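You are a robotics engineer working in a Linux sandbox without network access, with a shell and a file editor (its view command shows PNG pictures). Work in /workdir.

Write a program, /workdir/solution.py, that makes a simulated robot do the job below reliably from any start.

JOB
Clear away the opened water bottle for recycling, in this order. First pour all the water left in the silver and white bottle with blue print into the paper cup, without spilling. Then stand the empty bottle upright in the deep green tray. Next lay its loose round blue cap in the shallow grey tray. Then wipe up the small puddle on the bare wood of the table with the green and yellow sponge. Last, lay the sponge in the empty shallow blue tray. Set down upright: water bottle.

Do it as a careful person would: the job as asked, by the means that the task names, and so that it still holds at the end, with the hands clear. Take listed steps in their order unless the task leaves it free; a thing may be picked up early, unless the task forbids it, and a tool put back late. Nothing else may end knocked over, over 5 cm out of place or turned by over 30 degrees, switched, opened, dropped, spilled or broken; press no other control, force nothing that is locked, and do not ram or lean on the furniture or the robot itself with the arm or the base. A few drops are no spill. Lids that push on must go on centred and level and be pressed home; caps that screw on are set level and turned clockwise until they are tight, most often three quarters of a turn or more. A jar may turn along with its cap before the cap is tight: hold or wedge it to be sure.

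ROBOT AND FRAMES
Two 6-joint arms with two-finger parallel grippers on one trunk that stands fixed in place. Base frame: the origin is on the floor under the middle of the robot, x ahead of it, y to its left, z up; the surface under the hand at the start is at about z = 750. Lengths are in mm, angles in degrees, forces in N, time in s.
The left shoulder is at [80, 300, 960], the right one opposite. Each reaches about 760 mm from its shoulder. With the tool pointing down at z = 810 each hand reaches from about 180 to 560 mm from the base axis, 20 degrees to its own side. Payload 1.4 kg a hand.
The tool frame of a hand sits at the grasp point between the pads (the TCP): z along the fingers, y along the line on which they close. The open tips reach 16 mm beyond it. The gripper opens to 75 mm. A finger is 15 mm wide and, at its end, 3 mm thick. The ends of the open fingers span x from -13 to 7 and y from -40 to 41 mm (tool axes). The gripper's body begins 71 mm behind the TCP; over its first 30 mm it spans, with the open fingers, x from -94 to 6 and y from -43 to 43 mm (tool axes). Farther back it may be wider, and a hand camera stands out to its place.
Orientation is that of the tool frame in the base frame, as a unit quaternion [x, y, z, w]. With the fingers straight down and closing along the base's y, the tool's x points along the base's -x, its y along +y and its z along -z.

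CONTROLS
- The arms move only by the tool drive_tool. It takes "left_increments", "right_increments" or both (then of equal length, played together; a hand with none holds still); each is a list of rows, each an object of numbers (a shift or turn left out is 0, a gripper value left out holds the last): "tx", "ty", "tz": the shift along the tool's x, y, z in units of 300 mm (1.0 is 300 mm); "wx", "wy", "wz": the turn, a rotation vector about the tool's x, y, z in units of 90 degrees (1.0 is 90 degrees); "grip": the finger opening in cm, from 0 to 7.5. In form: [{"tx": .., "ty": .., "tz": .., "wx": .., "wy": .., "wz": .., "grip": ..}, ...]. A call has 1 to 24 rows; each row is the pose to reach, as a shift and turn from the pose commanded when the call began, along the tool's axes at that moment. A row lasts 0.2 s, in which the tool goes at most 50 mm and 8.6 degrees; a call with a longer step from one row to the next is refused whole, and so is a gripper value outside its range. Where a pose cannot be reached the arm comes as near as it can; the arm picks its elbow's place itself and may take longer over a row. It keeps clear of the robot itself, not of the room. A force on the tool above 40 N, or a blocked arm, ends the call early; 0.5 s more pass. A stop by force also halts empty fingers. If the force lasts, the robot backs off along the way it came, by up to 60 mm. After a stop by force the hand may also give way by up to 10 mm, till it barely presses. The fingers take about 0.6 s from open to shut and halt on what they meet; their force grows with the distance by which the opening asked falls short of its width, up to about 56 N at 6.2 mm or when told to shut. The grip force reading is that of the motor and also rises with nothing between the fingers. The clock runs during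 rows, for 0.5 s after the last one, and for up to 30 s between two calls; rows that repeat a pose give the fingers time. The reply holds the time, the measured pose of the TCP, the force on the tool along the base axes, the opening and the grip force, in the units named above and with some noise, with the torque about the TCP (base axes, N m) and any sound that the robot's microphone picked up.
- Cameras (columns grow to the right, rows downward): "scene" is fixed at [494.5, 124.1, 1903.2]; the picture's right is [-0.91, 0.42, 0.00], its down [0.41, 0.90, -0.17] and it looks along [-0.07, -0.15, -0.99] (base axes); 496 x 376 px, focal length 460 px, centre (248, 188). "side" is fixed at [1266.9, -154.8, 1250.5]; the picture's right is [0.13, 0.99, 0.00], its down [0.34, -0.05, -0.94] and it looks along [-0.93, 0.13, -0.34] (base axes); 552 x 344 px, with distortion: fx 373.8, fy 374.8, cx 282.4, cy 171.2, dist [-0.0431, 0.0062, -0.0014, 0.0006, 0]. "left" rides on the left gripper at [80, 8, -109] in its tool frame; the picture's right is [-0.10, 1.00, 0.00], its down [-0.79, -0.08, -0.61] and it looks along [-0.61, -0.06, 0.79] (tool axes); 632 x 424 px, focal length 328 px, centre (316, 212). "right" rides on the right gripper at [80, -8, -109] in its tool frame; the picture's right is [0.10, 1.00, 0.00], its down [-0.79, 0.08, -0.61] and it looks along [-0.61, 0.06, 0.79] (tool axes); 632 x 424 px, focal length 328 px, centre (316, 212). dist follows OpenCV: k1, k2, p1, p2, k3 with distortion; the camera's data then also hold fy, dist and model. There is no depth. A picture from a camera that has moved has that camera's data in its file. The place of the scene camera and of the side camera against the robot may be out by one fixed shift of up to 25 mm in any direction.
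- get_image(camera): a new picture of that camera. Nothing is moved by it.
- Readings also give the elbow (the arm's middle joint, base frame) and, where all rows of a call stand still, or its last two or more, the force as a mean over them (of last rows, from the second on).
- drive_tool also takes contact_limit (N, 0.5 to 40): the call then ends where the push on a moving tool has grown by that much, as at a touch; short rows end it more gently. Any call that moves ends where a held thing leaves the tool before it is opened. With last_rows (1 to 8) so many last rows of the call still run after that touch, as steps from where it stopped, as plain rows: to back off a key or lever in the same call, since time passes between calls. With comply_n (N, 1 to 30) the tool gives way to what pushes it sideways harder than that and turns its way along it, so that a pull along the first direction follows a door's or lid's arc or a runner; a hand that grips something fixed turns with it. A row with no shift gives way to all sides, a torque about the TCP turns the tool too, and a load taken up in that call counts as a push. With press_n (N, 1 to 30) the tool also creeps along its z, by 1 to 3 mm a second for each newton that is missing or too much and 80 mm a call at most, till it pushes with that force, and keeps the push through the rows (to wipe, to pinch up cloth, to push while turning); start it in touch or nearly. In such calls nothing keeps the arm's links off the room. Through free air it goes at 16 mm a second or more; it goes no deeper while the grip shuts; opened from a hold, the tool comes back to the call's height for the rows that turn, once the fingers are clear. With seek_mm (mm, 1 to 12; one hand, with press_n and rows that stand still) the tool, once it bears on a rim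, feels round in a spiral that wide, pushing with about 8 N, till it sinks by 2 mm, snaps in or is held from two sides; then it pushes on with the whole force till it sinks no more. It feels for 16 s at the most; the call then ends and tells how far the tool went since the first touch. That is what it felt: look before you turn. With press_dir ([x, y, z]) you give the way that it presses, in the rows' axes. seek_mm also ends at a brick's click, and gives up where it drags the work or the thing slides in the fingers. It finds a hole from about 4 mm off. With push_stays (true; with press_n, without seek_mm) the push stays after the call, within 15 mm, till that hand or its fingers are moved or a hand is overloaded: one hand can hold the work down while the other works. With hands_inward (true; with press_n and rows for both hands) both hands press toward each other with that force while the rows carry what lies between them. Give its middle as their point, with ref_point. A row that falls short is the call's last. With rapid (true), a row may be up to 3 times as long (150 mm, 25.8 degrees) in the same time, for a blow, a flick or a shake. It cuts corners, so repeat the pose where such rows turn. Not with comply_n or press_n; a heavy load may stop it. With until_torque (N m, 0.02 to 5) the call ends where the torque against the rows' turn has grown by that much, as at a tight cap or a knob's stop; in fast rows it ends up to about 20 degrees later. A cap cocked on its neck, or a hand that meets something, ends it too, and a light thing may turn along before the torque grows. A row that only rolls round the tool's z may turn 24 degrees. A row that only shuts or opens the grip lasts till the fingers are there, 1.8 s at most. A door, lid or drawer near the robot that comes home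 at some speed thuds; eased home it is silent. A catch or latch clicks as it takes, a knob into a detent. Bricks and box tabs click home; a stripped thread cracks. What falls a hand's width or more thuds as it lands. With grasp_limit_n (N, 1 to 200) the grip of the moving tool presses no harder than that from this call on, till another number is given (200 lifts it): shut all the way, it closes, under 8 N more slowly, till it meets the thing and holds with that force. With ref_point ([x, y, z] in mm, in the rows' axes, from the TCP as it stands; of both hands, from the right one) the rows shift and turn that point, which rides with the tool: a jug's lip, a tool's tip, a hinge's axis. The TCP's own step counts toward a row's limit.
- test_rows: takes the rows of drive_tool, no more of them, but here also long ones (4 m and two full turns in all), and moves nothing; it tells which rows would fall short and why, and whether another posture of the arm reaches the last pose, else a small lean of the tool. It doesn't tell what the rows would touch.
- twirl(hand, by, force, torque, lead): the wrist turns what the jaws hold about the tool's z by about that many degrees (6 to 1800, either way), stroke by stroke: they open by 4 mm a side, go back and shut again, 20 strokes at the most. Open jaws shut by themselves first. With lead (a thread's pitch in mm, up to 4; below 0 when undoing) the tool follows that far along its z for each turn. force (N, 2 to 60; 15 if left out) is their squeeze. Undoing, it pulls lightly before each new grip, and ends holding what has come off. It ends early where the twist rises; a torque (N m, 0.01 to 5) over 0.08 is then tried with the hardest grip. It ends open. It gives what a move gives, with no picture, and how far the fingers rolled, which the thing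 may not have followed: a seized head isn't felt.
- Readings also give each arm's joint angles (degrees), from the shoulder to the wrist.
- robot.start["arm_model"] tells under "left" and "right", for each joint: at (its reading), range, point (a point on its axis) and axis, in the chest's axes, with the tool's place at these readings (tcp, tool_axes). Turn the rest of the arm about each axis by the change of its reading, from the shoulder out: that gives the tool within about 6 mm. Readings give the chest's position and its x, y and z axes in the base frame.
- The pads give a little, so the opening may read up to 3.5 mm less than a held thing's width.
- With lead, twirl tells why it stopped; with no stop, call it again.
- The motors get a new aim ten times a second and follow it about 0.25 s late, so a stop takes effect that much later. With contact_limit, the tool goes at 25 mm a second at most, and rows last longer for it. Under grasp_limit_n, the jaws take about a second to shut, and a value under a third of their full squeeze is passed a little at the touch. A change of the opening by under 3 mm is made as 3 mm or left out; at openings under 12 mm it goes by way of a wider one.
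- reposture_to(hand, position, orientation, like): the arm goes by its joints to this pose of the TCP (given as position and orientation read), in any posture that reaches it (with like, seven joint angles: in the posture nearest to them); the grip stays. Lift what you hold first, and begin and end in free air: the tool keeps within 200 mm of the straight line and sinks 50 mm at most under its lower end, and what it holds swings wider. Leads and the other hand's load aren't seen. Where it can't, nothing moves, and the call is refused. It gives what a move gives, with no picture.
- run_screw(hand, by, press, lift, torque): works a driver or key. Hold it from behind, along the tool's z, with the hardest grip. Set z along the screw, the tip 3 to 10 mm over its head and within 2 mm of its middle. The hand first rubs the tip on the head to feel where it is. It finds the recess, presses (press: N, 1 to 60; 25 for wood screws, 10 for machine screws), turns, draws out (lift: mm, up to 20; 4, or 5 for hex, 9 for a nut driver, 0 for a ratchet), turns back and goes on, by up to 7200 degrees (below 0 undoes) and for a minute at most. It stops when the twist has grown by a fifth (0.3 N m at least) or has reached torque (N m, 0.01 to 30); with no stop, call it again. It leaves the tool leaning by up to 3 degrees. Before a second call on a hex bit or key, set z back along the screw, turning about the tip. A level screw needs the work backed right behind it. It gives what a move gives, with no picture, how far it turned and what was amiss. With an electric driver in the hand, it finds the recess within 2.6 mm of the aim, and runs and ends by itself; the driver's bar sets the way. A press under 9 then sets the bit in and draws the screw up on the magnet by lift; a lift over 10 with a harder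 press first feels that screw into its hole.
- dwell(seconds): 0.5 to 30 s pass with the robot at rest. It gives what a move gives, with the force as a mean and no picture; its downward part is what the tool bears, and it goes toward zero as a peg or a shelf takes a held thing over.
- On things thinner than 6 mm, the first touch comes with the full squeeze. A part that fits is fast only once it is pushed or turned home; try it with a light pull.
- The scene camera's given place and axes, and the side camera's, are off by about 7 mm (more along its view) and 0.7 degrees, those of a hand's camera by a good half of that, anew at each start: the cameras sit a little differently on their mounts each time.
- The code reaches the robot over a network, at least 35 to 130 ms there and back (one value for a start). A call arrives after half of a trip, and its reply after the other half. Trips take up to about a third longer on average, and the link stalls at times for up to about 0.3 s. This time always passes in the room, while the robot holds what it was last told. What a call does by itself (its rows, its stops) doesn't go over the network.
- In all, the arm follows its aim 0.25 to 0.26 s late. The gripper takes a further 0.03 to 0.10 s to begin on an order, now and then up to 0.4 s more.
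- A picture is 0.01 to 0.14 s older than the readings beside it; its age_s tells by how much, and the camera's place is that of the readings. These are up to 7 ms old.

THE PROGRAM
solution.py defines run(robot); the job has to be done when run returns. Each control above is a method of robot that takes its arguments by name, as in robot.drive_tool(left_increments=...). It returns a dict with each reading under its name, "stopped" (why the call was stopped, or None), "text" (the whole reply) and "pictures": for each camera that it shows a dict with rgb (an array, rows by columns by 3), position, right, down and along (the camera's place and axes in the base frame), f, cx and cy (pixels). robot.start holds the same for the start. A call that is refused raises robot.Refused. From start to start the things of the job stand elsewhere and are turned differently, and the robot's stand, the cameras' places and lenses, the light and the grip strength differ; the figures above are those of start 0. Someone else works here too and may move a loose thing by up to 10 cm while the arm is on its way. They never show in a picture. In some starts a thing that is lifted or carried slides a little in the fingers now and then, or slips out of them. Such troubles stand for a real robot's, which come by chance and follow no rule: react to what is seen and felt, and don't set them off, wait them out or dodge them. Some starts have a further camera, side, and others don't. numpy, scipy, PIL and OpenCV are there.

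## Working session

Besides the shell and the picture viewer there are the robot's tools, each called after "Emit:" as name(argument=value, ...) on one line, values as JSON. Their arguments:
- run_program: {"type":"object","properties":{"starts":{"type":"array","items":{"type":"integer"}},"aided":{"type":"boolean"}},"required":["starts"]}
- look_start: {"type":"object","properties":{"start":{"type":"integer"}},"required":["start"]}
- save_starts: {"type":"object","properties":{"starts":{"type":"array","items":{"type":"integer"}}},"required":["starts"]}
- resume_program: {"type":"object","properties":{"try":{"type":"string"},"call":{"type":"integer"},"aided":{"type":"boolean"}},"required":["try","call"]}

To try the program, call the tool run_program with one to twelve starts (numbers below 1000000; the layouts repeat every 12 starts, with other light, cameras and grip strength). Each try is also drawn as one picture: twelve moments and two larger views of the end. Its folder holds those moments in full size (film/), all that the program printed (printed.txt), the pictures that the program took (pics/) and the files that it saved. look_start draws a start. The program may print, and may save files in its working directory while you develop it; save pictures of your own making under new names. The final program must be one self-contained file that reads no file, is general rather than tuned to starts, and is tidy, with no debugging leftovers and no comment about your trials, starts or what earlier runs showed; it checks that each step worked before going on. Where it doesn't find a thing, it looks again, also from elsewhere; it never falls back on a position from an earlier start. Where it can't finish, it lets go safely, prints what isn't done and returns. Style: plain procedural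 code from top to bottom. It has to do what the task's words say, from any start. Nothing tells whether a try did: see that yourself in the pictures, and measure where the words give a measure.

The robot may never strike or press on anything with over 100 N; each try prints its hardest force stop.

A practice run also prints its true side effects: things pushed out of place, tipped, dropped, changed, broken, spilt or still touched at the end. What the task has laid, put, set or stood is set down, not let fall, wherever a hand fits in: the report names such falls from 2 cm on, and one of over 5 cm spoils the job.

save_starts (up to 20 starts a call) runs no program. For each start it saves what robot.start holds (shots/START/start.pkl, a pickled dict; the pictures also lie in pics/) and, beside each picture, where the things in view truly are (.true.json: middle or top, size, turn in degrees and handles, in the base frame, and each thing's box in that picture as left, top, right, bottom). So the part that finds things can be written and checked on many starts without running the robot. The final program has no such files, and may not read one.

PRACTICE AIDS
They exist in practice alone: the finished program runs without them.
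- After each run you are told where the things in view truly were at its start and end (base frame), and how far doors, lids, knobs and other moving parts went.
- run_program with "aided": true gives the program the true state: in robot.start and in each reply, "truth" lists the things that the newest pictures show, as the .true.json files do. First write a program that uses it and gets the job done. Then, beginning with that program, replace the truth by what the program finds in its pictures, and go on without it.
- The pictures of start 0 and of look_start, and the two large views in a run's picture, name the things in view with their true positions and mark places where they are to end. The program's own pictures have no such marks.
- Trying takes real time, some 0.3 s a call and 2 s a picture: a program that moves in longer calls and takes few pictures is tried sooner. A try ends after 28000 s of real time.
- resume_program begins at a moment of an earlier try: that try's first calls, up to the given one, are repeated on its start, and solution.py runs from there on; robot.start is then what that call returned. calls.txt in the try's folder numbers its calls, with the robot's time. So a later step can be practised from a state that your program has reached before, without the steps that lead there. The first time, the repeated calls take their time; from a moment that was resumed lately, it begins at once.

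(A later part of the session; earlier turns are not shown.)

```bash
cd /workdir && cat dev/p2_vision.py
```

```text
# ---------------------------------------------------------------- seeing

def project(view, points):
    local = (points - view['at']) @ view['axes']
    return local[..., :2] / np.maximum(local[..., 2:], 1) * view['f'] + view['centre']


def sample(image, pixels):
    flat = pixels.reshape(-1, pixels.shape[-2], 2).astype(np.float32)
    values = cv2.remap(image, flat[..., 0], flat[..., 1], cv2.INTER_LINEAR)
    return values.reshape(pixels.shape[:-1] + image.shape[2:])


def in_sight(view, points):
    return sample(view['clear'], project(view, points)) > 0.99


def without(view, points, radius):
    """The view with the convex hull of these balls blotted out."""
    depth = (points - view['at']) @ view['axes'][:, 2]
    ahead = depth > radius + 12
    if not ahead.any():
        return view
    size = (radius * view['f'] / np.maximum(depth, 1) + 2)[ahead, None, None]
    ring = project(view, points[ahead])[:, None] + size * shell([(0, 1, 1, 1)])[::3, :2]
    clear = view['clear'].copy()
    cv2.fillConvexPoly(clear, cv2.convexHull(np.clip(ring, -9000, 9000).reshape(-1, 2).astype(np.int32)), 0)
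    return {**view, 'clear': clear}


def camera_axes(picture):
    return Rotation.from_matrix(np.array([picture[k] for k in ('right', 'down', 'along')]).T).as_matrix()


def snap(camera):
    """A new picture with the readings that go with it."""
    return camera, S['robot'].get_image(camera=camera)['pictures'][camera], S['readings']


def grain_of(gx, gy, faint):
    """The direction of edges as a doubled angle, of nearly unit length unless they are faint."""
    power = (gx * gx + gy * gy).sum(axis=2) + faint
    return np.dstack([(gx * gx - gy * gy).sum(axis=2) / power, 2 * (gx * gy).sum(axis=2) / power])


def bare_view(picture, at, axes):
    return {'at': at, 'axes': axes, 'f': picture['f'], 'centre': np.array([picture['cx'], picture['cy']]) - 0.5,
            'clear': np.pad(np.ones(np.array(picture['rgb'].shape[:2]) - 4, np.float32), 2)}


def make_view(shot):
    """A picture with its camera's pose, the robot blotted out and the wood's colour as unit."""
    camera, picture, readings = shot
    latest, S['readings'] = S['readings'], readings
    if camera == 'scene':
        at, axes, pivot = picture['position'], camera_axes(picture), picture['position']
    else:
        (at, axes), pivot = chain(pose(camera), S['mount'][camera]), carry(pose(camera), WRIST)
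    view = {**bare_view(picture, at, axes), 'camera': camera, 'pivot': pivot}
    for hand in SIDE:
        margin = 1.5 if hand == camera else 14
        for part in hand_parts(hand):
            view = without(view, carry(pose(hand), part[:, :3]), part[:, 3] + margin)
        for part in arm_parts(hand, pose(hand)) if hand != camera else []:
            view = without(view, part[:, :3], part[:, 3] + margin)
    S['readings'] = latest

    rgb = cv2.GaussianBlur(picture['rgb'].astype(np.float32), (0, 0), 0.7)
    table = grid(np.arange(340, 590, 5), np.arange(-550, 550, 5), 0)
    seen = sample(rgb, project(view, table))[in_sight(view, table)]
    if len(seen) > 300:
        level = seen.min(axis=1)
        S['wood'][camera] = np.median(seen[level >= 0.8 * np.percentile(level, 85)], axis=0)
    view['image'] = image = (rgb / S['wood'].get(camera, 200)).astype(np.float32)
    view['down'], view['across'] = gy, gx = np.gradient(image - 0.7 * cv2.GaussianBlur(image, (0, 0), 3), axis=(0, 1))
    view['grain'] = cv2.GaussianBlur(grain_of(gx, gy, 0.0006), (0, 0), 0.8)
    return view


def find_mount(hand, shots):
    """Where the camera sits on the hand: the shift that lays the fingers' outline on theirs."""
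    _, picture, readings = shots[-1]
    position = np.array(readings[hand + '_position'])
    tool = Rotation.from_quat(readings[hand + '_orientation']).as_matrix()
    view = bare_view(picture, (picture['position'] - position) @ tool, tool.T @ camera_axes(picture))
    corners = np.array([FINGER_OUTLINE, FINGER_OUTLINE[::-1] * [1, -1, 1]])
    points = np.linspace(corners[:, :-1], corners[:, 1:], 6)[1:-1]
    edge = np.diff(project(view, corners), axis=1)
    normals = np.broadcast_to(edge[..., ::-1] * [-1, 1] / np.linalg.norm(edge, axis=2, keepdims=True),
                              points.shape[:-1] + (2,)).reshape(-1, 2)
    grey = np.sqrt(np.mean([shot[1]['rgb'].mean(axis=2) for shot in shots], axis=0)).astype(np.float32)
    for step, count, blur in ((1.2, 14, 2.5), (0.3, 8, 1.0)):
        slope = np.dstack(np.gradient(cv2.GaussianBlur(grey, (0, 0), blur))[::-1])
        shifts = step * np.mgrid[(slice(-count, count + 1),) * 3].reshape(3, -1).T
        outward = np.vstack([(sample(slope, project(view, points.reshape(-1, 3) - some[:, None])) * normals).sum(axis=2)
                             for some in np.array_split(shifts, 10)])
        view['at'] = view['at'] + shifts[np.tanh(outward * blur).sum(axis=1).argmax()]
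    S['mount'][hand] = view['at'], view['axes']


def likeness(pixels, name):
    light = pixels.mean(axis=-1) + 0.01
    tints = np.stack([light, (pixels[..., 2] - pixels[..., 0]) / light,
                      1.5 * (pixels[..., 1] + 0.01 - light) / light], axis=-1)
    mean, spread = COLOUR[name]
    return 1 / (1 + (((tints - mean) / spread) ** 4).sum(axis=-1))


def candidates(view, name, area):
    """The likeliest places of a thing, from its cuts matched on the picture laid flat at their heights."""
    cuts = CUTS[name]
    half = int((max(np.hypot(a - r, b - r) + r for _, a, b, r in cuts) + 12) / CELL)
    xs, ys = [np.arange(low - half * CELL, high + half * CELL, CELL) for low, high in area]
    layers = []
    for height, *_ in cuts:
        plane = grid(xs, ys, height)
        flat = sample(view['image'], project(view, plane))
        gx, gy = np.gradient(cv2.GaussianBlur(flat, (0, 0), 1.0), axis=(0, 1))
        layer = np.dstack([grain_of(gx, gy, 0.001), likeness(flat, 'label' if name == 'bottle' and height < 150 else name)])
        clear = cv2.erode(in_sight(view, plane).astype(np.float32), np.ones((3, 3)))
        layers.append((layer * clear[..., None]).astype(np.float32))
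    x, y = np.mgrid[-half:half + 1, -half:half + 1] * CELL
    yaws, scores = np.arange(0, symmetry(name) or 1, 10.0), []
    for yaw in np.radians(yaws):
        score = 0
        for layer, cut in zip(layers, cuts):
            d = rim_distance(np.cos(yaw) * x + np.sin(yaw) * y, np.cos(yaw) * y - np.sin(yaw) * x, *cut[1:])
            nx, ny = np.gradient(d / CELL)
            band, inner, outer = [k / k.sum() for k in (np.exp(-(d / 2.5) ** 2), d < -2, abs(d - 7) < 4)]
            top = cut is cuts[-1]
            band *= 0.4 * top + 0.6 / len(cuts)
            tint = {'bottle': inner * (0.25 if top else 0.07),
                    'cup': inner * 0.4 * top}.get(name, (0.5 * inner - 0.3 * outer) * top)
            kernel = np.dstack([band * (nx * nx - ny * ny), band * 2 * nx * ny, tint])
            score = score + cv2.matchTemplate(layer, kernel.astype(np.float32), cv2.TM_CCORR)
        scores.append(score)
    turn, score, found = np.argmax(scores, axis=0), np.max(scores, axis=0), []
    for _ in range(4):
        i, j = np.unravel_index(score.argmax(), score.shape)
        found.append(np.array([xs[i + half], ys[j + half], yaws[turn[i, j]]]))
        score[max(i - 12, 0):i + 13, max(j - 12, 0):j + 13] = -1
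    return found


def distance_to(view, name, place):
    return np.linalg.norm(frame_at(place, 0, CUTS[name][-1][0])[0] - view['at'])


def edges_of(name, above):
    """A thing's edges: cuts they go round, heights they span, colour that brightens outward, rim width."""
    cuts = CUTS[name]
    top, length, width, corner = cuts[-1]
    if name == 'bottle':
        collar, neck = cuts[-3][0], cuts[-2][0]
        edges = [(cuts[-2:], (neck + 1, top - above), ANY, 0), (cuts[:-1], (0, collar - 1), ANY, 0),
                 (cuts[-3:-1], (collar + (not above), neck - 1), ANY, 0)]
        return edges + [([(top, 15.6, 15.6, 15.6)], (0, top), RED, 0)] * int(above)
    if name == 'cup':
        return [(cuts[-1:], (0, top), ANY, 0), (cuts, (0, top - 1), ANY, 0)]
    if 'tray' in name:
        return [([(top, length - WALL, width - WALL, corner - WALL)], (0, top), RED, WALL), (cuts, (0, 1), RED, 0)]
    if name == 'sponge':
        return [(cuts, (0, top), BLUE, 0), ([(SPONGE_SEAM, *cuts[-2][1:]), cuts[-1]], (0, SPONGE_SEAM), RED, 0)]
    return [(cuts, (0, top), RED, 0)]


def outline(view, name, frame):
    """Edge points in sight as rows (x, y, z, normal in the picture, colour, rim in pixels), and their share."""
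    rows, above = [np.zeros((0, 7))], ((view['at'] - frame[0]) @ frame[1])[2] > CUTS[name][-1][0] + 15
    for cuts, (low, high), colour, rim in edges_of(name, above):
        points = shell(cuts)
        points = points[(carry(frame, points) - view['at']) @ view['axes'][:, 2] > 25]
        if len(points) < 20:
            continue
        pixels = project(view, carry(frame, points))
        hull = cv2.convexHull(pixels.astype(np.float32), returnPoints=False)[:, 0]
        hull = np.r_[hull, hull[0]]
        sides = np.diff(pixels[hull], axis=0)
        run = np.r_[0, np.cumsum(np.linalg.norm(sides, axis=1) + 1e-6)]
        marks = np.linspace(0, run[-1], int(np.clip(run[-1] / 3, 40, 120)), endpoint=False)
        normals = (sides[:, ::-1] * [1, -1] / np.diff(run)[:, None])[np.searchsorted(run, marks, 'right') - 1]
        points = np.stack([np.interp(marks, run, points[hull, k]) for k in range(3)], axis=1)
        beyond = project(view, carry(frame, points * [1 + rim / cuts[0][1], 1 + rim / cuts[0][2], 1]))
        widths = ((beyond - project(view, carry(frame, points))) * normals).sum(axis=1)
        real = (points[:, 2] > low - 0.1) & (points[:, 2] < high + 0.1)
        rows.append(np.c_[points, normals, np.full(len(marks), colour), widths][real])
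    rows = np.vstack(rows)
    if len(rows) == 0:
        return rows, 0.0
    points, tray = carry(frame, rows[:, :3]), tray_under(name, frame[0])
    seen = in_sight(view, points)
    if tray:
        sunk, sight = np.maximum(TABLE + CUTS[tray][-1][0] + 2 - points[:, 2:], 0), view['at'] - points
        seen &= (sunk[:, 0] == 0) | (beyond_rim(tray, points + sight * sunk / np.maximum(sight[:, 2:], 1)) < -3)
    return rows[seen], seen.mean()


def slopes(view, frame, rows, offsets):
    """The picture's slope across and along an outline, at these pixel offsets from it."""
    normals = rows[:, None, 3:5]
    pixels = project(view, carry(frame, rows[:, :3]))[:, None] + offsets[..., None] * normals
    gx, gy = sample(view['across'], pixels), sample(view['down'], pixels)
    return gx * normals[..., :1] + gy * normals[..., 1:], gy * normals[..., :1] - gx * normals[..., 1:]


def match(view, frame, rows, reach):
    """For each edge point, the best edge within reach: (points, normals, where it lies, trust, span)."""
    points = carry(frame, rows[:, :3])
    span = max(reach * view['f'] / np.linalg.norm(points.mean(axis=0) - view['at']), reach / 2 + 1)
    offsets = np.linspace(-span, span, 41)
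    gains = []
    for colours, extra in ((rows[:, 5], 0), (np.full(len(rows), ANY), rows[:, 6:])):
        across, along = slopes(view, frame, rows, offsets + extra)
        plain = (np.linalg.norm(across, axis=2) - np.linalg.norm(along, axis=2)) / 1.7
        gain = np.dstack([across - abs(along), plain])[np.arange(len(rows)), :, colours.astype(int)]
        gains.append(np.sqrt(np.maximum(gain, 0)))
    gain = gains[0] + gains[1] * (rows[:, 6:] > 0)
    pick = np.argmax(gain * np.exp(-0.6 * (offsets / span) ** 2), axis=1)
    trust = np.minimum(gain[np.arange(len(pick)), pick] / 0.15, 1) ** 2 * min(0.5, 40 / len(pick))
    return rows[:, :3], rows[:, 3:5], (project(view, points) * rows[:, 3:5]).sum(axis=1) + offsets[pick], trust, span


def solve(x, spread, state, matches, loose=()):
    """A step towards the x for which state(x), a view and the things' frames, meets the matches."""
    def misfit(x):
        view, frames = state(x)
        return np.concatenate([(project(view, carry(frame, points)) * normals).sum(axis=1) - target
                               for frame, (points, normals, target, *_) in zip(frames, matches)])

    gap = misfit(x)
    effect = np.stack([(misfit(x + step) - gap) * 100 for step in np.eye(len(x)) / 100], axis=1)
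    trust = np.concatenate([m[3] for m in matches])
    span = np.concatenate([np.full(len(m[3]), m[4]) for m in matches])
    step, belief = np.zeros(len(x)), np.array(spread) ** -2.0
    for soft in (20, 1.2, 0.7, 0.4, 0.3, 0.3):
        weight = trust / (1 + ((gap + effect @ step) / (soft * span)) ** 2) ** 2
        for i in loose:
            belief[i:i + 2] = spread[i] ** -2.0 / (1 + (np.hypot(*(x + step)[i:i + 2]) / (60 * soft)) ** 2) ** 2
        step = -np.linalg.solve(effect.T @ (effect * weight[:, None]) + np.diag(belief),
                                effect.T @ (weight * gap) + belief * x)
    return x + step


def nudged(view, x):
    """The view after a shift of its hand, and a turn about the wrist."""
    turn = spin(x[3:6])
    return {**view, 'at': view['pivot'] + turn @ (view['at'] - view['pivot']) + x[:3], 'axes': turn @ view['axes']}


def refine(view, name, place, rise, reaches):
    """Fit a thing's place and slant, with the camera's height and tilt, to the edges round it."""
    def state(x):
        slant = np.r_[x[6:], 0]
        propped = UP * (abs(np.radians(x[6:])) @ CUTS[name][0][2:0:-1]), spin(slant)
        return nudged(view, np.r_[0, 0, x[:3], 0]), [chain(frame_of(name, place + x[3:6]), propped)]

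    play, tilt = S['doubt'][view['camera']]
    on_rim = 3 if name == 'sponge' and tray_under(name, place) and view['camera'] != 'scene' else 0.001
    x, spread = np.r_[rise, np.zeros(7)], [play, tilt, tilt, 20, 20, 20 if symmetry(name) else 0.001, on_rim, on_rim]
    for reach in (*reaches, 1.2, 1.2):
        now, (frame,) = state(x)
        rows, share = outline(now, name, frame)
        if len(rows) < 12:
            return []
        pairs = match(now, frame, rows, reach)
        x = solve(x, spread, state, [pairs])
    now, (frame,) = state(x)
    quality = evidence(now, name, frame, rows) - 0.01 * ((x[:3] / spread[:3]) ** 2).sum()
    return [{'view': now, 'place': place + x[3:6], 'match': pairs, 'quality': quality, 'share': share,
             'score': quality * share ** 0.25}]


def fits_near(view, name, place):
    """Fits of a thing from a place, and from the likeliest shifts that an arm's play can explain."""
    fits = refine(view, name, place, 0, (7, 4, 2))
    rows = outline(view, name, frame_of(name, place))[0][::2]
    if view['camera'] == 'scene' or len(rows) < 8:
        return fits
    steps = np.mgrid[-11:12, -11:12, -8:9].reshape(3, -1).T
    shifts = steps * max(distance_to(view, name, place) / 130, 1.3)
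    grain = sample(view['grain'], project(view, carry(frame_of(name, place), rows[:, :3]) + shifts[:, None]))
    nx, ny = rows[:, 3:5].T
    score = (grain @ np.diag([1, 2]) * np.c_[nx * nx - ny * ny, nx * ny]).sum(axis=(1, 2))
    for _ in range(3):
        best = score.argmax()
        fits += refine(view, name, place + shifts[best] * [1, 1, 0], -shifts[best, 2], (2,))
        score[abs(steps - steps[best]).max(axis=1) < 4] = -np.inf
    return fits


def evidence(view, name, frame, rows):
    """How well edges and colour bear a thing out, from 0 to 1."""
    support = []
    for extra in (0, rows[:, 6:]):
        across, along = [(g ** 2).mean(axis=(1, 2)) for g in slopes(view, frame, rows, np.r_[-0.5, 0.5] + extra)]
        support.append(np.mean((across - 2 * along) / (across + 2 * along + 1e-4)))
    height, length, width, _ = CUTS[name][-1]
    top = carry(frame, np.vstack([shell([(height, length * k, width * k, width * k * (length == width))])
                                  for k in (0.3, 0.55, 0.75)]))
    seen = in_sight(view, top) & (view['at'][2] - top[0, 2] > 0.6 * np.linalg.norm(view['at'] - top[0]))
    colour = likeness(sample(view['image'], project(view, top))[seen], name).mean() if seen.sum() > 8 else 0.6
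    if name == 'bottle' and tray_under(name, frame[0]):
        colour = 0.6
    return np.mean(support) * min(colour / 0.6, 1) * (1.25 if name == 'bottle' else 1)


def vacant(name, place):
    """Whether a thing could lie here: no tray lies in a tray, and no other thing in another."""
    return all(apart(place, there) > 45 for other, there in lying().items()
               if other != name and ('tray' in other) == ('tray' in name))


def overlooks(view, name, place):
    """Whether a view is high and steep enough to tell a thing at this place from others."""
    height = view['at'][2] - TABLE - CUTS[name][-1][0] / 2
    return height > 150 and apart(place, view['at']) < 1.35 * height


def spot(view, name, area):
    """The best fit of a thing in a view, or None. It is sought in the area if it isn't where it was."""
    fits = fits_near(view, name, S['places'][name]) if name in S['places'] else []
    if area and not any(fit['score'] > 0.58 for fit in fits):
        starts = [start for start in candidates(view, name, area) if overlooks(view, name, start) and vacant(name, start)]
        fits += [fit for start in starts for fit in fits_near(view, name, start)
                 if fit['quality'] > (0.5 if view['camera'] == 'scene' else 0.68) and fit['share'] > 0.35]
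    return max((fit for fit in fits if fit['quality'] > 0.48 and fit['share'] > 0.18),
               key=lambda fit: fit['score'], default=None)


def study(view, wanted=(), everywhere=False):
    """Bring the places of the things in a view, and its hand's error, up to date; returns their names."""
    camera, known = view['camera'], lying()
    names = [name for name in CUTS if name not in S['held'].values() and (name in known or name in wanted)]
    names.sort(key=lambda n: distance_to(view, n, known[n]) + 2000 * ('tray' in n) if n in known else 5000 * (n == 'bottle'))
    fits, rest = {}, view
    for name in names:
        area, fit, place = WORK_AREA, None, known.get(name)
        if name in known and not (everywhere and name in wanted):
            area = [(v - 140, v + 140) for v in place[:2]]
        if name in wanted or (apart(place, view['at']) < 2 * (view['at'][2] - TABLE - CUTS[name][-1][0] / 2)
                              and outline(rest, name, frame_of(name, place))[1] > 0.55):
            fit = spot(rest, name, area)
        if fit:
            fits[name], place = fit, fit['place']
        if place is not None:
            seen_by = {**(fit['view'] if fit else view), 'clear': rest['clear']}
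            rest = {**rest, 'clear': without(seen_by, carry(frame_of(name, place), shell(CUTS[name])), 0.5)['clear']}
    if not fits:
        return []

    def state(x):
        return nudged(view, x), [frame_of(*pair) for pair in zip(fits, anchors + x[6:].reshape(-1, 3))]

    found = np.array([fit['place'] for fit in fits.values()])
    anchors = np.array([np.r_[known.get(name, place)[:2], place[2]] for name, place in zip(fits, found)])
    spread = np.concatenate([np.repeat(S['doubt'][camera], 3) * [1, 1, 1, 1, 1, 0.7]]
                            + [[5, 5, 20] if name in known and camera != 'scene' else [999, 999, 20] for name in fits])
    x = np.r_[np.zeros(6), (found - anchors).ravel()]
    for _ in range(3):
        x = solve(x, spread, state, [fit['match'] for fit in fits.values()], range(6, len(x), 3))
    view.update(nudged(view, x))
    if camera != 'scene':
        S['shift'][camera] = S['shift'][camera] + x[:3]
        S['tilt'][camera] = S['tilt'][camera] + x[3:6] @ spin(UP * bearing(camera, view['pivot']))
        S['doubt'][camera] = (6, 0.6)
    for name, place in zip(fits, anchors + x[6:].reshape(-1, 3)):
        if name in known and symmetry(name):
            place[2] -= symmetry(name) * round((place[2] - known[name][2]) / symmetry(name))
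        if name in wanted or apart(place, known[name]) > 20 or camera == 'scene' and fits[name]['share'] > 0.6:
            S['places'][name] = place * [1, 1, symmetry(name) > 0]
    return list(fits)


def look(camera, *wanted, everywhere=False):
    return study(make_view(snap(camera)), wanted, everywhere)


def load_view(hand):
    """The hand camera's view in tool axes, with the slopes of its picture from coarse to fine."""
    picture = snap(hand)[1]
    view = bare_view(picture, *S['mount'][hand])
    for part in hand_parts(hand, opening(hand)):
        view = without(view, part[:, :3], part[:, 3] + 3)
    light, view['slopes'] = np.log(picture['rgb'][..., ::2].astype(np.float32) + 12), []
    for blur in (4.0, 2.5, 1.5):
        band = blur * (cv2.GaussianBlur(light, (0, 0), blur) - cv2.GaussianBlur(light, (0, 0), 2 * blur))
        down, across = np.gradient(band, axis=(0, 1))
        slope = np.dstack([2 * down, across]) * view['clear'][..., None]
        view['slopes'].append(slope / np.sqrt((slope ** 2).sum(axis=2, keepdims=True) + 0.03 ** 2))
    return view


def note_load(hand):
    """Remember edges on the load, away from the pinch, with their places in tool axes."""
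    name, view, depths = S['held'][hand], load_view(hand), np.arange(50, 220.0)
    pixels = np.argwhere(np.linalg.norm(view['slopes'][1][::5, ::5], axis=2) > 0.4)[:, ::-1] * 5
    rays = np.c_[(pixels - view['centre']) / view['f'], np.ones(len(pixels))] @ view['axes'].T
    points = view['at'] + rays[:, None] * depths[:, None]
    gaps = gap_to(name, carry(S['hold'][hand], points))
    points = points[np.arange(len(points)), np.argmin(np.maximum(gaps, 0) + depths / 1000, axis=1)]
    keep = (gaps.min(axis=1) < 2.5) & (carry(S['hold'][hand], points)[:, 0] < (-24 if name == 'sponge' else 10))
    if keep.sum() < 30:
        raise RuntimeError(f'the {name} is not seen in the fingers')
    S['marks'][hand] = points[keep], [sample(slope, pixels[keep]) for slope in view['slopes']], S['hold'][hand]


def resemblance(view, level, points, then, slips):
    """How well the slopes noted at these points are met again after each slip (shift and turn)."""
    turns = Rotation.from_rotvec(np.radians(slips[:, 3:])).as_matrix()
    now = sample(view['slopes'][level], project(view, points @ turns.transpose(0, 2, 1) + slips[:, None, :3]))
    return np.einsum('tpk,pk->t', now, then) / np.sqrt((then ** 2).sum() * ((now ** 2).sum(axis=(1, 2)) + 9))


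def follow_load(hand):
    """Find how the load sits in the fingers now; returns whether its edges were found again."""
    name, view, (points, marks, (position, axes)) = S['held'][hand], load_view(hand), S['marks'][hand]
    random = np.random.default_rng(0)
    slips = np.mgrid[-36:37:2, 0:1, -12:25:2, 0:1, -18:19:3, 0:1].reshape(6, -1).T.astype(float)
    for level, scatter in ((0, 1.5), (0, 1), (1, 0.8), (1, 0.6), (1, 0.5), (2, 0.4), (2, 0.3), (2, 0)):
        every = len(points) // (300 + 200 * level) + 1
        alike = np.concatenate([resemblance(view, level, points[::every], marks[level][::every], some)
                                for some in np.array_split(slips, len(slips) // 300)])
        order = np.argsort(0.01 * ((slips / SLIP[name]) ** 2).sum(axis=1) - alike)
        best = slips[order[:int(60 * scatter) + 1]]
        slips = np.vstack([best, random.choice(best, 1500) + random.normal(0, scatter, (1500, 6)) * np.repeat([1, 1.5], 3)])
    S['alike'] = alike[order[0]]
    if alike[order[0]] < (0.36 if name == 'bottle' else 0.28):
        return False
    axes = axes @ spin(best[0, 3:]).T
    S['hold'][hand] = position - axes @ best[0, :3], axes
    if np.linalg.norm(best[0, :3]) > 10:
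        note_load(hand)
    return True


def cup_tint():
    """How blue the cup's floor looks from above, against its rim; None if the floor is hidden."""
    view = make_view(snap('scene'))
    if 'cup' not in study(view):
        return None
    frame, top = frame_at(S['places']['cup']), CUTS['cup'][-1][0]
    mouth = carry(frame, shell([(top, r, r, r) for r in range(8, 40, 5)]))
    sight = mouth - view['at']
    floor = np.linalg.norm((mouth - sight * (top - 15) / sight[:, 2:] - frame[0])[:, :2], axis=1) < 29
    if floor.sum() < 12 or not in_sight(view, mouth).all():
        return None
    rim = sample(view['image'], project(view, carry(frame, shell([(top, 42, 42, 42)]))))
    colour = sample(view['image'], project(view, mouth[floor])).mean(axis=0) / np.median(rim, axis=0)
    return (colour[BLUE] - colour[RED]) / colour.mean()


def wet_edges(view, area):
    """Cells of the table, the slope of sharp faint edges on them, and which of them are bare wood."""
    for name, place in lying().items():
        view = without(view, carry(frame_at(place), shell(CUTS[name])), 5)
    cells = grid(*[np.arange(low, high, CELL) for low, high in area], 0)
    flat = sample(view['image'], project(view, cells))
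    bare = cv2.erode((in_sight(view, cells) & (flat.min(axis=2) > 0.55)).astype(np.float32), np.ones((5, 5)))
    red = np.log(np.clip(flat[..., 0], 0.1, 1.08))
    sharp, soft = [cv2.GaussianBlur(red * bare, (0, 0), blur) / (cv2.GaussianBlur(bare, (0, 0), blur) + 1e-4)
                   for blur in (0.9, 3.5)]
    bare = cv2.erode(bare, np.ones((3, 3)))
    return cells[..., :2], (np.dstack(np.gradient(sharp - soft)) * bare[..., None]).astype(np.float32), bare > 0


def wet_points(view, centre):
    """Points on the rim of any water round the centre; the cells there, and which of them are in sight."""
    cells, slope, bare = wet_edges(view, [(v - 70, v + 70) for v in centre])
    rim = (np.linalg.norm(slope, axis=2) > 0.012) & (np.linalg.norm(cells - centre, axis=2) < 55)
    _, labels, stats, _ = cv2.connectedComponentsWithStats(rim.astype(np.uint8))
    return cells[rim & (stats[labels, cv2.CC_STAT_AREA] >= 12)], cells, bare


def spot_puddle(view):
    """The rim of the patch of bare wood that is darker than all round it, or None."""
    cells, slope, _ = wet_edges(view, WORK_AREA)
    slope = slope / np.maximum(np.linalg.norm(slope, axis=2, keepdims=True), 0.015)
    x, y = np.mgrid[-22:23, -22:23] * CELL
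    radius = np.hypot(x, y) + 1e-6
    ring = np.dstack([x, y]) / radius[..., None] ** 2 * (abs(radius - 30) < 13)[..., None] * CELL / (2 * np.pi)
    score = cv2.matchTemplate(np.maximum(np.linalg.norm(slope, axis=2, keepdims=True) - 0.5, 0) * 2 * slope,
                              ring.astype(np.float32), cv2.TM_CCORR)
    score = cv2.GaussianBlur(score, (0, 0), 2)
    i, j = np.unravel_index(score.argmax(), score.shape)
    points = wet_points(view, cells[i + 22, j + 22])[0]
    return points if score[i, j] > 1.1 and len(points) > 40 else None
```

```bash
cd /workdir && cat dev/p3_steps.py
```

```text
# ---------------------------------------------------------------- finding

def outward(hand, place, back, height, pitch, aside=0.0):
    """A pose short of a place on the table, facing it from the hand's shoulder."""
    yaw = bearing(hand, place)
    return carry(frame_at((*place[:2], yaw)), np.array([-back, aside, height])), facing(yaw, pitch)


def survey(hand):
    """Poses from which a hand's camera sees its part of the table."""
    return [chain((shoulder(hand), spin(UP * yaw * SIDE[hand])), (np.array([reach, 0, 70]), facing(0, pitch)))
            for yaw, reach, pitch in ((0, 230, 85), (-42, 330, 78), (25, 280, 82))]


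def search(seen, what):
    """Look from above, then with the hands out of the way, then with each free hand."""
    if seen('scene'):
        return
    for hand in SIDE:
        park(hand)
    if seen('scene'):
        return
    for hand in SIDE:
        for spot_to_look_from in survey(hand) if S['held'][hand] != 'bottle' else []:
            travel(hand, spot_to_look_from)
            if seen(hand):
                return
        park(hand)
    raise RuntimeError(f'the {what} is nowhere to be seen')


def locate(name):
    search(lambda camera: name in look(camera, name, everywhere=True), name)


def view_from_above(hand, place, height=0.0, side=0):
    """Bring the hand's camera over a place; a sponge is kept out of its way, if it can be to the given side."""
    options = []
    for aside in (150, -150) if S['held'][hand] == 'sponge' else (0, 50, -50):
        for back, rise, pitch, cost in ((65, 0, 73, 0), (120, 10, 62, 8), (30, 50, 85, 12)):
            goal = outward(hand, place, back + height / 4.5, 140 + 0.64 * height + rise, pitch, aside)
            options.append((goal, cost + abs(aside) / 5 - aside * side / 10, [goal]))
    travel(hand, choose(hand, options, (), 'look'))


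def find(hand, name):
    """Go and see a thing with the hand's camera, looking for it anew if it has gone."""
    look('scene')
    for _ in range(4):
        if name not in S['places']:
            locate(name)
        place = S['places'][name]
        view_from_above(hand, place, CUTS[name][-1][0])
        if name not in look(hand, name):
            locate(name)
        elif apart(place, S['places'][name]) < 25:
            return
    raise RuntimeError(f'the {hand} camera does not show the {name}')


def stays(name, *cameras):
    """Whether one of the cameras shows a thing; raises if it has been moved."""
    place = S['places'][name]
    seen = any(name in look(camera, name) for camera in cameras)
    if apart(place, S['places'][name]) > 20:
        raise RuntimeError(f'the {name} has been moved')
    return seen


def aim(name, local):
    return chain(frame_of(name, S['places'][name]), local)


def home_in(hand, name, local, within):
    """Move, look and correct, till the tool has a pose that is given in a thing's own frame."""
    for _ in range(4):
        creep(hand, aim(name, local), within)
        if not stays(name, hand, hand):
            raise RuntimeError(f'the {name} is no longer in sight')
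        if near(pose(hand), aim(name, local), within):
            return


def is_home(name, margin=9.0):
    return beyond_rim(HOME[name], carry(frame_at(S['places'][name]), shell(CUTS[name][:1]))).max() < margin


# ---------------------------------------------------------------- picking and placing

def yaws_for(hand, name, place):
    """Ways to face a thing, as turns in the frame of its place, each with its cost."""
    ahead = bearing(hand, place) - place[2]
    turns = (0, 180) if name == 'sponge' else ahead + np.arange(-70, 71, 10)
    return [(yaw, abs((yaw - ahead + 180) % 360 - 180) / 10) for yaw in turns]


def pinch(name, yaw, pitch, beyond):
    """The tool's pose, in a thing's own frame, for taking it."""
    return backed((UP * GRASP[name][0], facing(yaw, pitch)), beyond)


def close_on(hand, name, yaw):
    """Shut the fingers on a thing, check what they hold and note how it sits in them."""
    width = 2 * CUTS[name][1][2]
    if name == 'sponge':
        grip(hand, SPONGE_SQUEEZE)
    else:
        grip(hand, 0, 200 if name == 'bottle' else 20)
        if not width - 7 < opening(hand) < width + 3:
            grip(hand, OPEN)
            raise RuntimeError(f'the fingers did not close on the {name}')
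    (origin, own), (position, axes) = aim(name, (np.zeros(3), spin(UP * yaw))), pose(hand)
    centred = position - axes[:, 1] * (axes[:, 1] @ (position - origin - UP * GRASP[name][0]))
    S['held'][hand], S['hold'][hand] = name, ((centred - origin) @ own, own.T @ axes)
    S['taken'][hand] = origin, own
    if name in SLIP:
        note_load(hand)


def good_hold(hand):
    """Whether the load is seen to sit in the fingers much as it was taken."""
    name = S['held'][hand]
    if name in SLIP and not follow_load(hand) and not follow_load(hand):
        return False
    return name != 'bottle' or S['hold'][hand][0][2] < GRASP[name][0] + 24 and opening(hand) > 55


def check_load(hand):
    if not good_hold(hand):
        raise RuntimeError(f"the {S['held'][hand]} has shifted too far in the fingers")


def fetch(hand, name):
    """Pick a thing up, unless the hand has a good hold of it already."""
    if S['held'][hand] == name and good_hold(hand):
        return
    put_aside(hand)
    find(hand, name)
    place = S['places'][name]
    ways = [(yaw, pinch(name, yaw, *way), cost + 10 * k)
            for k, way in enumerate(GRASP[name][1]) for yaw, cost in yaws_for(hand, name, place)]
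    ignore = (name,) if name == 'bottle' else (name, 'table', tray_under(name, place))
    yaw, local = choose(hand, [((yaw, local), cost, [aim(name, backed(local, back)) for back in (0, 40, 85)])
                               for yaw, local, cost in ways], ignore, 'take the ' + name, OPEN)
    travel(hand, aim(name, backed(local, 100 if name == 'bottle' else 70)))
    stays(name, hand, hand)
    for back in (70, 42, 0) if name == 'bottle' else (38,):
        home_in(hand, name, backed(local, back), 3)
    creep(hand, aim(name, local))
    close_on(hand, name, yaw)
    slide(hand, raised(pose(hand), 60), 8)
    check_load(hand)


def seated(hand, yaw, ahead=0.0, height=0.0, dip=0.0):
    """The tool's pose, in a tray's own frame, that has the load standing in its middle, or near that."""
    load = chain((UP * TRAY_FLOOR, spin(UP * yaw)), (np.array([ahead, 0, height]), spin([0, dip, 0])))
    return chain(load, S['hold'][hand])


def facing_for(hand, tray):
    """The turn in a tray with which the load is best set down."""
    name = S['held'][hand]
    seats = [(yaw, cost, aim(tray, seated(hand, yaw))) for yaw, cost in yaws_for(hand, name, S['places'][tray])]
    return choose(hand, [(yaw, cost, [goal, raised(goal, 60), backed(goal, 70)]) for yaw, cost, goal in seats],
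                  () if name == 'bottle' else (tray, 'table'), 'reach the ' + tray, OPEN)


def bear_down(hand, goal, depth):
    """Lower the load over a pose in short steps, till it bears on what is under it."""
    heights = [np.inf] * 3
    while pose(hand)[0][2] > goal[0][2] - depth and heights[-3] - pose(hand)[0][2] > 4:
        heights.append(pose(hand)[0][2])
        slide(hand, raised(goal, heights[-1] - goal[0][2] - 5))
    slide(hand, raised(pose(hand), 5))


def release(hand):
    """Open the fingers and draw them clear."""
    name, here = S['held'][hand], pose(hand)
    let_go(hand, 58 if name == 'cap' else OPEN)
    creep(hand, backed(here, 30) if name == 'bottle' else raised(here, 24), 6)
    slide(hand, backed(here, 90 if name == 'bottle' else 70), 8)
    grip(hand, OPEN)


def put_aside(hand):
    """Set the load, if there is one, down by feel where it was taken, or on free table near there."""
    if not S['held'][hand]:
        return
    offset, turn = S['hold'][hand]
    lowest = min(pose(hand)[0][2] - TABLE, CUTS[S['held'][hand]][-1][0] + 10)
    S['hold'][hand] = np.r_[offset[:2], max(lowest, offset[2])], turn
    taken = S['taken'][hand]
    spots = [np.array([x, taken[0][1] + y]) for x in range(390, 560, 40) for y in range(-160, 161, 40)]
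    frames = [(taken, 0)] + [(frame_at((*spot, bearing(hand, spot))), 40 + apart(spot, taken[0]) / 20) for spot in spots
                             if S['puddle'] is None or apart(spot, S['puddle'].mean(axis=0)) > 90]
    seats = [(chain(frame, S['hold'][hand]), cost) for frame, cost in frames]
    goal = choose(hand, [(goal, cost, [raised(goal, 5), backed(goal, 70)]) for goal, cost in seats],
                  ('table',), 'put the load down')
    if apart(pose(hand)[0], goal[0]) > 25:
        travel(hand, raised(goal, 20))
    bear_down(hand, goal, 90)
    release(hand)


def seen_home(camera, name):
    return name in look(camera, name, HOME[name]) and is_home(name)


def check_in(hand, name):
    if not seen_home(hand, name) and not seen_home('scene', name):
        find(hand, name)
        if not is_home(name):
            raise RuntimeError(f'the {name} is not in the {HOME[name]}')


def lay_in(name):
    """Lay a low thing in its tray with the right hand."""
    tray = HOME[name]
    fetch('right', name)
    find('right', tray)
    yaw = facing_for('right', tray)
    travel('right', aim(tray, backed(seated('right', yaw), 65)))
    check_load('right')
    stays(tray, 'right')
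    home_in('right', tray, backed(seated('right', yaw), 45), 3 if name == 'sponge' else 6)
    check_load('right')
    for k, way in enumerate(TOE_FIRST if name == 'sponge' else ((0, 15, 0), (0, 2.5, 0))):
        creep('right', aim(tray, seated('right', yaw, *way)), 1.5 if name == 'sponge' and k == 0 else 5, 6)
    release('right')
    check_in('right', name)


# ---------------------------------------------------------------- the steps

def tipped(cup, heading, twist, tilt):
    """The left tool's pose with the bottle tilted towards a heading and its lip at the cup."""
    short = np.interp(tilt, (0, 45, 70, 100, 135), (90, 35, 18, 18, 8))
    over = np.interp(tilt, (0, 45, 70, 90, 110), (130, 90, 52, 36, 27))
    origin, level = frame_at((*cup[:2], heading), 0, CUTS['cup'][-1][0])
    axes = level @ spin([0, tilt, 0])
    foot = origin + level @ [-short, 0, over] - axes @ [16, 0, CUTS['bottle'][-1][0]]
    goal = chain((foot, axes @ spin(UP * twist)), S['hold']['left'])
    return raised(goal, np.clip(13 - free_room('left', [goal])[0], 0, 25))


def check_water():
    """See from above that the cup's floor has taken on the blue cast of water."""
    for hand in ('right', 'left'):
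        park(hand)
        tint = cup_tint()
        if tint is not None:
            if S['dry'] is not None and tint < S['dry'] + 0.04:
                raise RuntimeError('no water is seen in the cup')
            return


def pour():
    """Empty the bottle into the cup, with the right hand's camera watching the cup."""
    locate('cup')
    fetch('left', 'bottle')
    look('scene')
    cup = S['places']['cup']
    ways = [((bearing('left', cup) - turn, twist), (abs(turn - 75) + abs(twist - 40)) / 10)
            for turn in range(50, 101, 5) for twist in range(20, 66, 5)]
    paths = [(way, cost, [tipped(cup, *way, tilt) for tilt in (0, 45, 90, 115, 138)]) for way, cost in ways]
    heading, twist = choose('left', paths, ('cup',), 'pour')
    posts = [(carry(frame_at((*cup[:2], yaw)), np.array([-250, 0, 235])), facing(yaw, 62)) for yaw in (65, 80, 50, 95)]
    travel('right', choose('right', [(post, k, [post]) for k, post in enumerate(posts)], (), 'watch the cup'))
    travel('left', tipped(cup, heading, twist, 0))
    passed = []
    try:
        for tilt in (0, 22, 45, 55, 65, 75, 85, 95, 105, 115, 127, 138):
            passed.append(tilt)
            check_load('left')
            drive('left', line(pose('left'), tipped(cup, heading, twist, tilt), 10, 1.1 if 45 < tilt < 120 else 2.5))
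            if tilt < 60 and not stays('cup', 'right', 'scene'):
                raise RuntimeError('the cup is not in sight')
        S['readings'] = S['robot'].dwell(seconds=4)
        check_load('left')
        if (pose('left')[1] @ S['hold']['left'][1].T)[2, 2] > np.cos(np.radians(128)):
            raise RuntimeError('the bottle was not tipped far enough to run empty')
    finally:
        for tilt in passed[-3::-2] + [0] if S['held']['left'] else []:
            slide('left', tipped(cup, heading, twist, tilt))
    check_water()


def stand_bottle():
    """Stand the bottle in the green tray."""
    fetch('left', 'bottle')
    park('right')
    for _ in range(2):
        locate('green tray')
        yaw = facing_for('left', 'green tray')
        travel('left', aim('green tray', seated('left', yaw, height=60)))
        if stays('green tray', 'scene'):
            break
    check_load('left')
    bear_down('left', aim('green tray', seated('left', yaw)), 8)
    release('left')
    check_in('left', 'bottle')


def lay_cap():
    park('left')
    lay_in('cap')


def strokes_over(wet):
    """The clear strokes that draw the sponge back over wet points: (from, to, how well each is wiped, cost)."""
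    centre, strokes = wet.mean(axis=0), []
    for turn in range(-60, 61, 15):
        frame = frame_at((*centre, bearing('right', centre) + turn))
        x, y = ((wet - centre) @ frame[1][:2, :2]).T
        steps = np.arange(x.max() - 26, min(x.min(), x.max() - 70) - 41, -8)
        for lane in np.arange(y.min() - 24, y.max() + 25, 6):
            path = [chain(frame, chain((np.array([step, lane, 0]), np.eye(3)), S['hold']['right'])) for step in steps]
            gaps = np.minimum(free_room('right', path, ('table',)),
                              free_room('right', path, ('table', *HOME.values())) - 8)
            free = (gaps > 6) & [joint_room('right', [goal]) > 5 for goal in path]
            run = max(np.split(np.arange(len(steps)), np.flatnonzero(np.diff(free)) + 1), key=lambda k: free[k].sum())
            if free[run].sum() > 5:
                margin = np.min([33 - abs(y - lane), steps[run[0]] + 47 - x, x - steps[run[-1]] + 25], axis=0)
                cost = abs(turn) / 400 + max(20 - gaps[run].min(), 0) / 60
                strokes.append((path[run[0]], path[run[-1]], np.clip(margin / 14, 0, 1), cost))
    return strokes


def wipe_over(wet):
    """Draw the sponge over wet points stroke by stroke; pushed, it would dig in and bend the wrist."""
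    strokes, left = strokes_over(wet), np.ones(len(wet))
    for _ in range(4 if any(stroke[2].any() for stroke in strokes) else 0):
        first, last, wiped, _ = max(strokes, key=lambda stroke: (left @ stroke[2]) * (1 - stroke[3]))
        travel('right', raised(first, 35))
        creep('right', raised(first, 4), 4)
        slide('right', raised(first, -WIPE_DEPTH), 3)
        position, axes = pose('right')
        slide('right', (position + last[0] - first[0], axes), 6)
        slide('right', raised(pose('right'), 55), 8)
        left *= 1 - 0.75 * wiped
        if left.max() < 0.2:
            break


def see_water():
    """Points on the rim of what is left of the puddle, from as many views as it takes to see all its place."""
    centre, wet, seen = S['puddle'].mean(axis=0), [], False
    for side in (-1, 1):
        view_from_above('right', centre, 30, side)
        for camera in ('right', 'scene'):
            view = make_view(snap(camera))
            study(view)
            points, cells, bare = wet_points(view, centre)
            wet, seen = wet + [points], seen | bare
        share = seen[np.linalg.norm(cells[:, :, None] - S['puddle'], axis=3).min(axis=2) < 4].mean()
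        if share > 0.97:
            break
    if share < 0.7:
        raise RuntimeError('the place of the puddle is hidden')
    return np.vstack(wet)


def wipe():
    """Wipe till the puddle is gone."""
    if S['puddle'] is None:
        search(note_puddle, 'puddle')
    fetch('right', 'sponge')
    look('scene')
    wet = np.vstack([S['puddle'], see_water()])
    for specks in (0, 0, 30):
        wipe_over(wet)
        check_load('right')
        wet = see_water()
        if len(wet) <= specks:
            return
    raise RuntimeError('some water is left')


def lay_sponge():
    """Lay the sponge in the blue tray, and once more if it has come to lie on the rim."""
    lay_in('sponge')
    if not is_home('sponge', 4):
        lay_in('sponge')


def note_puddle(camera):
    view = make_view(snap(camera))
    study(view)
    S['puddle'] = spot_puddle(view)
    return S['puddle'] is not None


def prepare():
    """Learn how the cameras sit on the hands, and where everything lies."""
    S['readings'] = S['robot'].dwell(seconds=0.5)
    shots = {hand: [snap(hand)] for hand in SIDE}
    for hand in SIDE:
        slide(hand, raised(pose(hand), 110), 24)
        travel(hand, survey(hand)[0])
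        shots[hand].append(snap(hand))
        park(hand)
        find_mount(hand, [snap(hand)] + shots[hand])
    look('scene', *CUTS)
    for hand in SIDE:
        study(make_view(shots[hand][1]))
    note_puddle('scene')
    for name in CUTS:
        if name not in S['places']:
            locate(name)
    S['dry'] = cup_tint()


def clear_hands():
    for hand in SIDE:
        put_aside(hand)
        park(hand)


def confirm():
    """With the hands clear, see that the three things are still in their trays."""
    clear_hands()
    for name, hand, step in (('bottle', 'left', stand_bottle), ('cap', 'right', lay_cap),
                             ('sponge', 'right', lay_sponge)):
        if not seen_home('scene', name):
            find(hand, name)
            if not is_home(name):
                step()
            park(hand)


def withdraw():
    """Lift low hands clear of the things round them."""
    for hand in SIDE:
        check_hold(hand)
        if pose(hand)[0][2] < TABLE + 140:
            slide(hand, raised(pose(hand), 50) if S['held'][hand] else backed(pose(hand), 55))


def attempt(step, tries=5, after_trouble=False):
    for _ in range(tries):
        try:
            if after_trouble:
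                withdraw()
            step()
            return True
        except Exception as trouble:
            print(f'{step.__name__}: {trouble}')
            after_trouble = True
    return False


def run(robot):
    S.update({'robot': robot, 'readings': robot.start, 'chest': np.array(robot.start['chest position']),
              'places': {}, 'puddle': None, 'dry': None, 'wood': {}, 'mount': {}, 'hold': {}, 'marks': {}, 'taken': {},
              'held': dict.fromkeys(SIDE), 'doubt': {'scene': (0.1, 0.01), 'left': (18, 2.5), 'right': (18, 2.5)},
              'shift': {hand: np.zeros(3) for hand in SIDE}, 'tilt': {hand: np.zeros(3) for hand in SIDE}})
    steps = [prepare, pour, stand_bottle, lay_cap, wipe, lay_sponge, confirm]
    while steps and attempt(steps[0]):
        steps.pop(0)
    if steps:
        attempt(clear_hands, after_trouble=True)
        print('Not done:', ', '.join(step.__name__ for step in steps))
    else:
        print('All done.')
```

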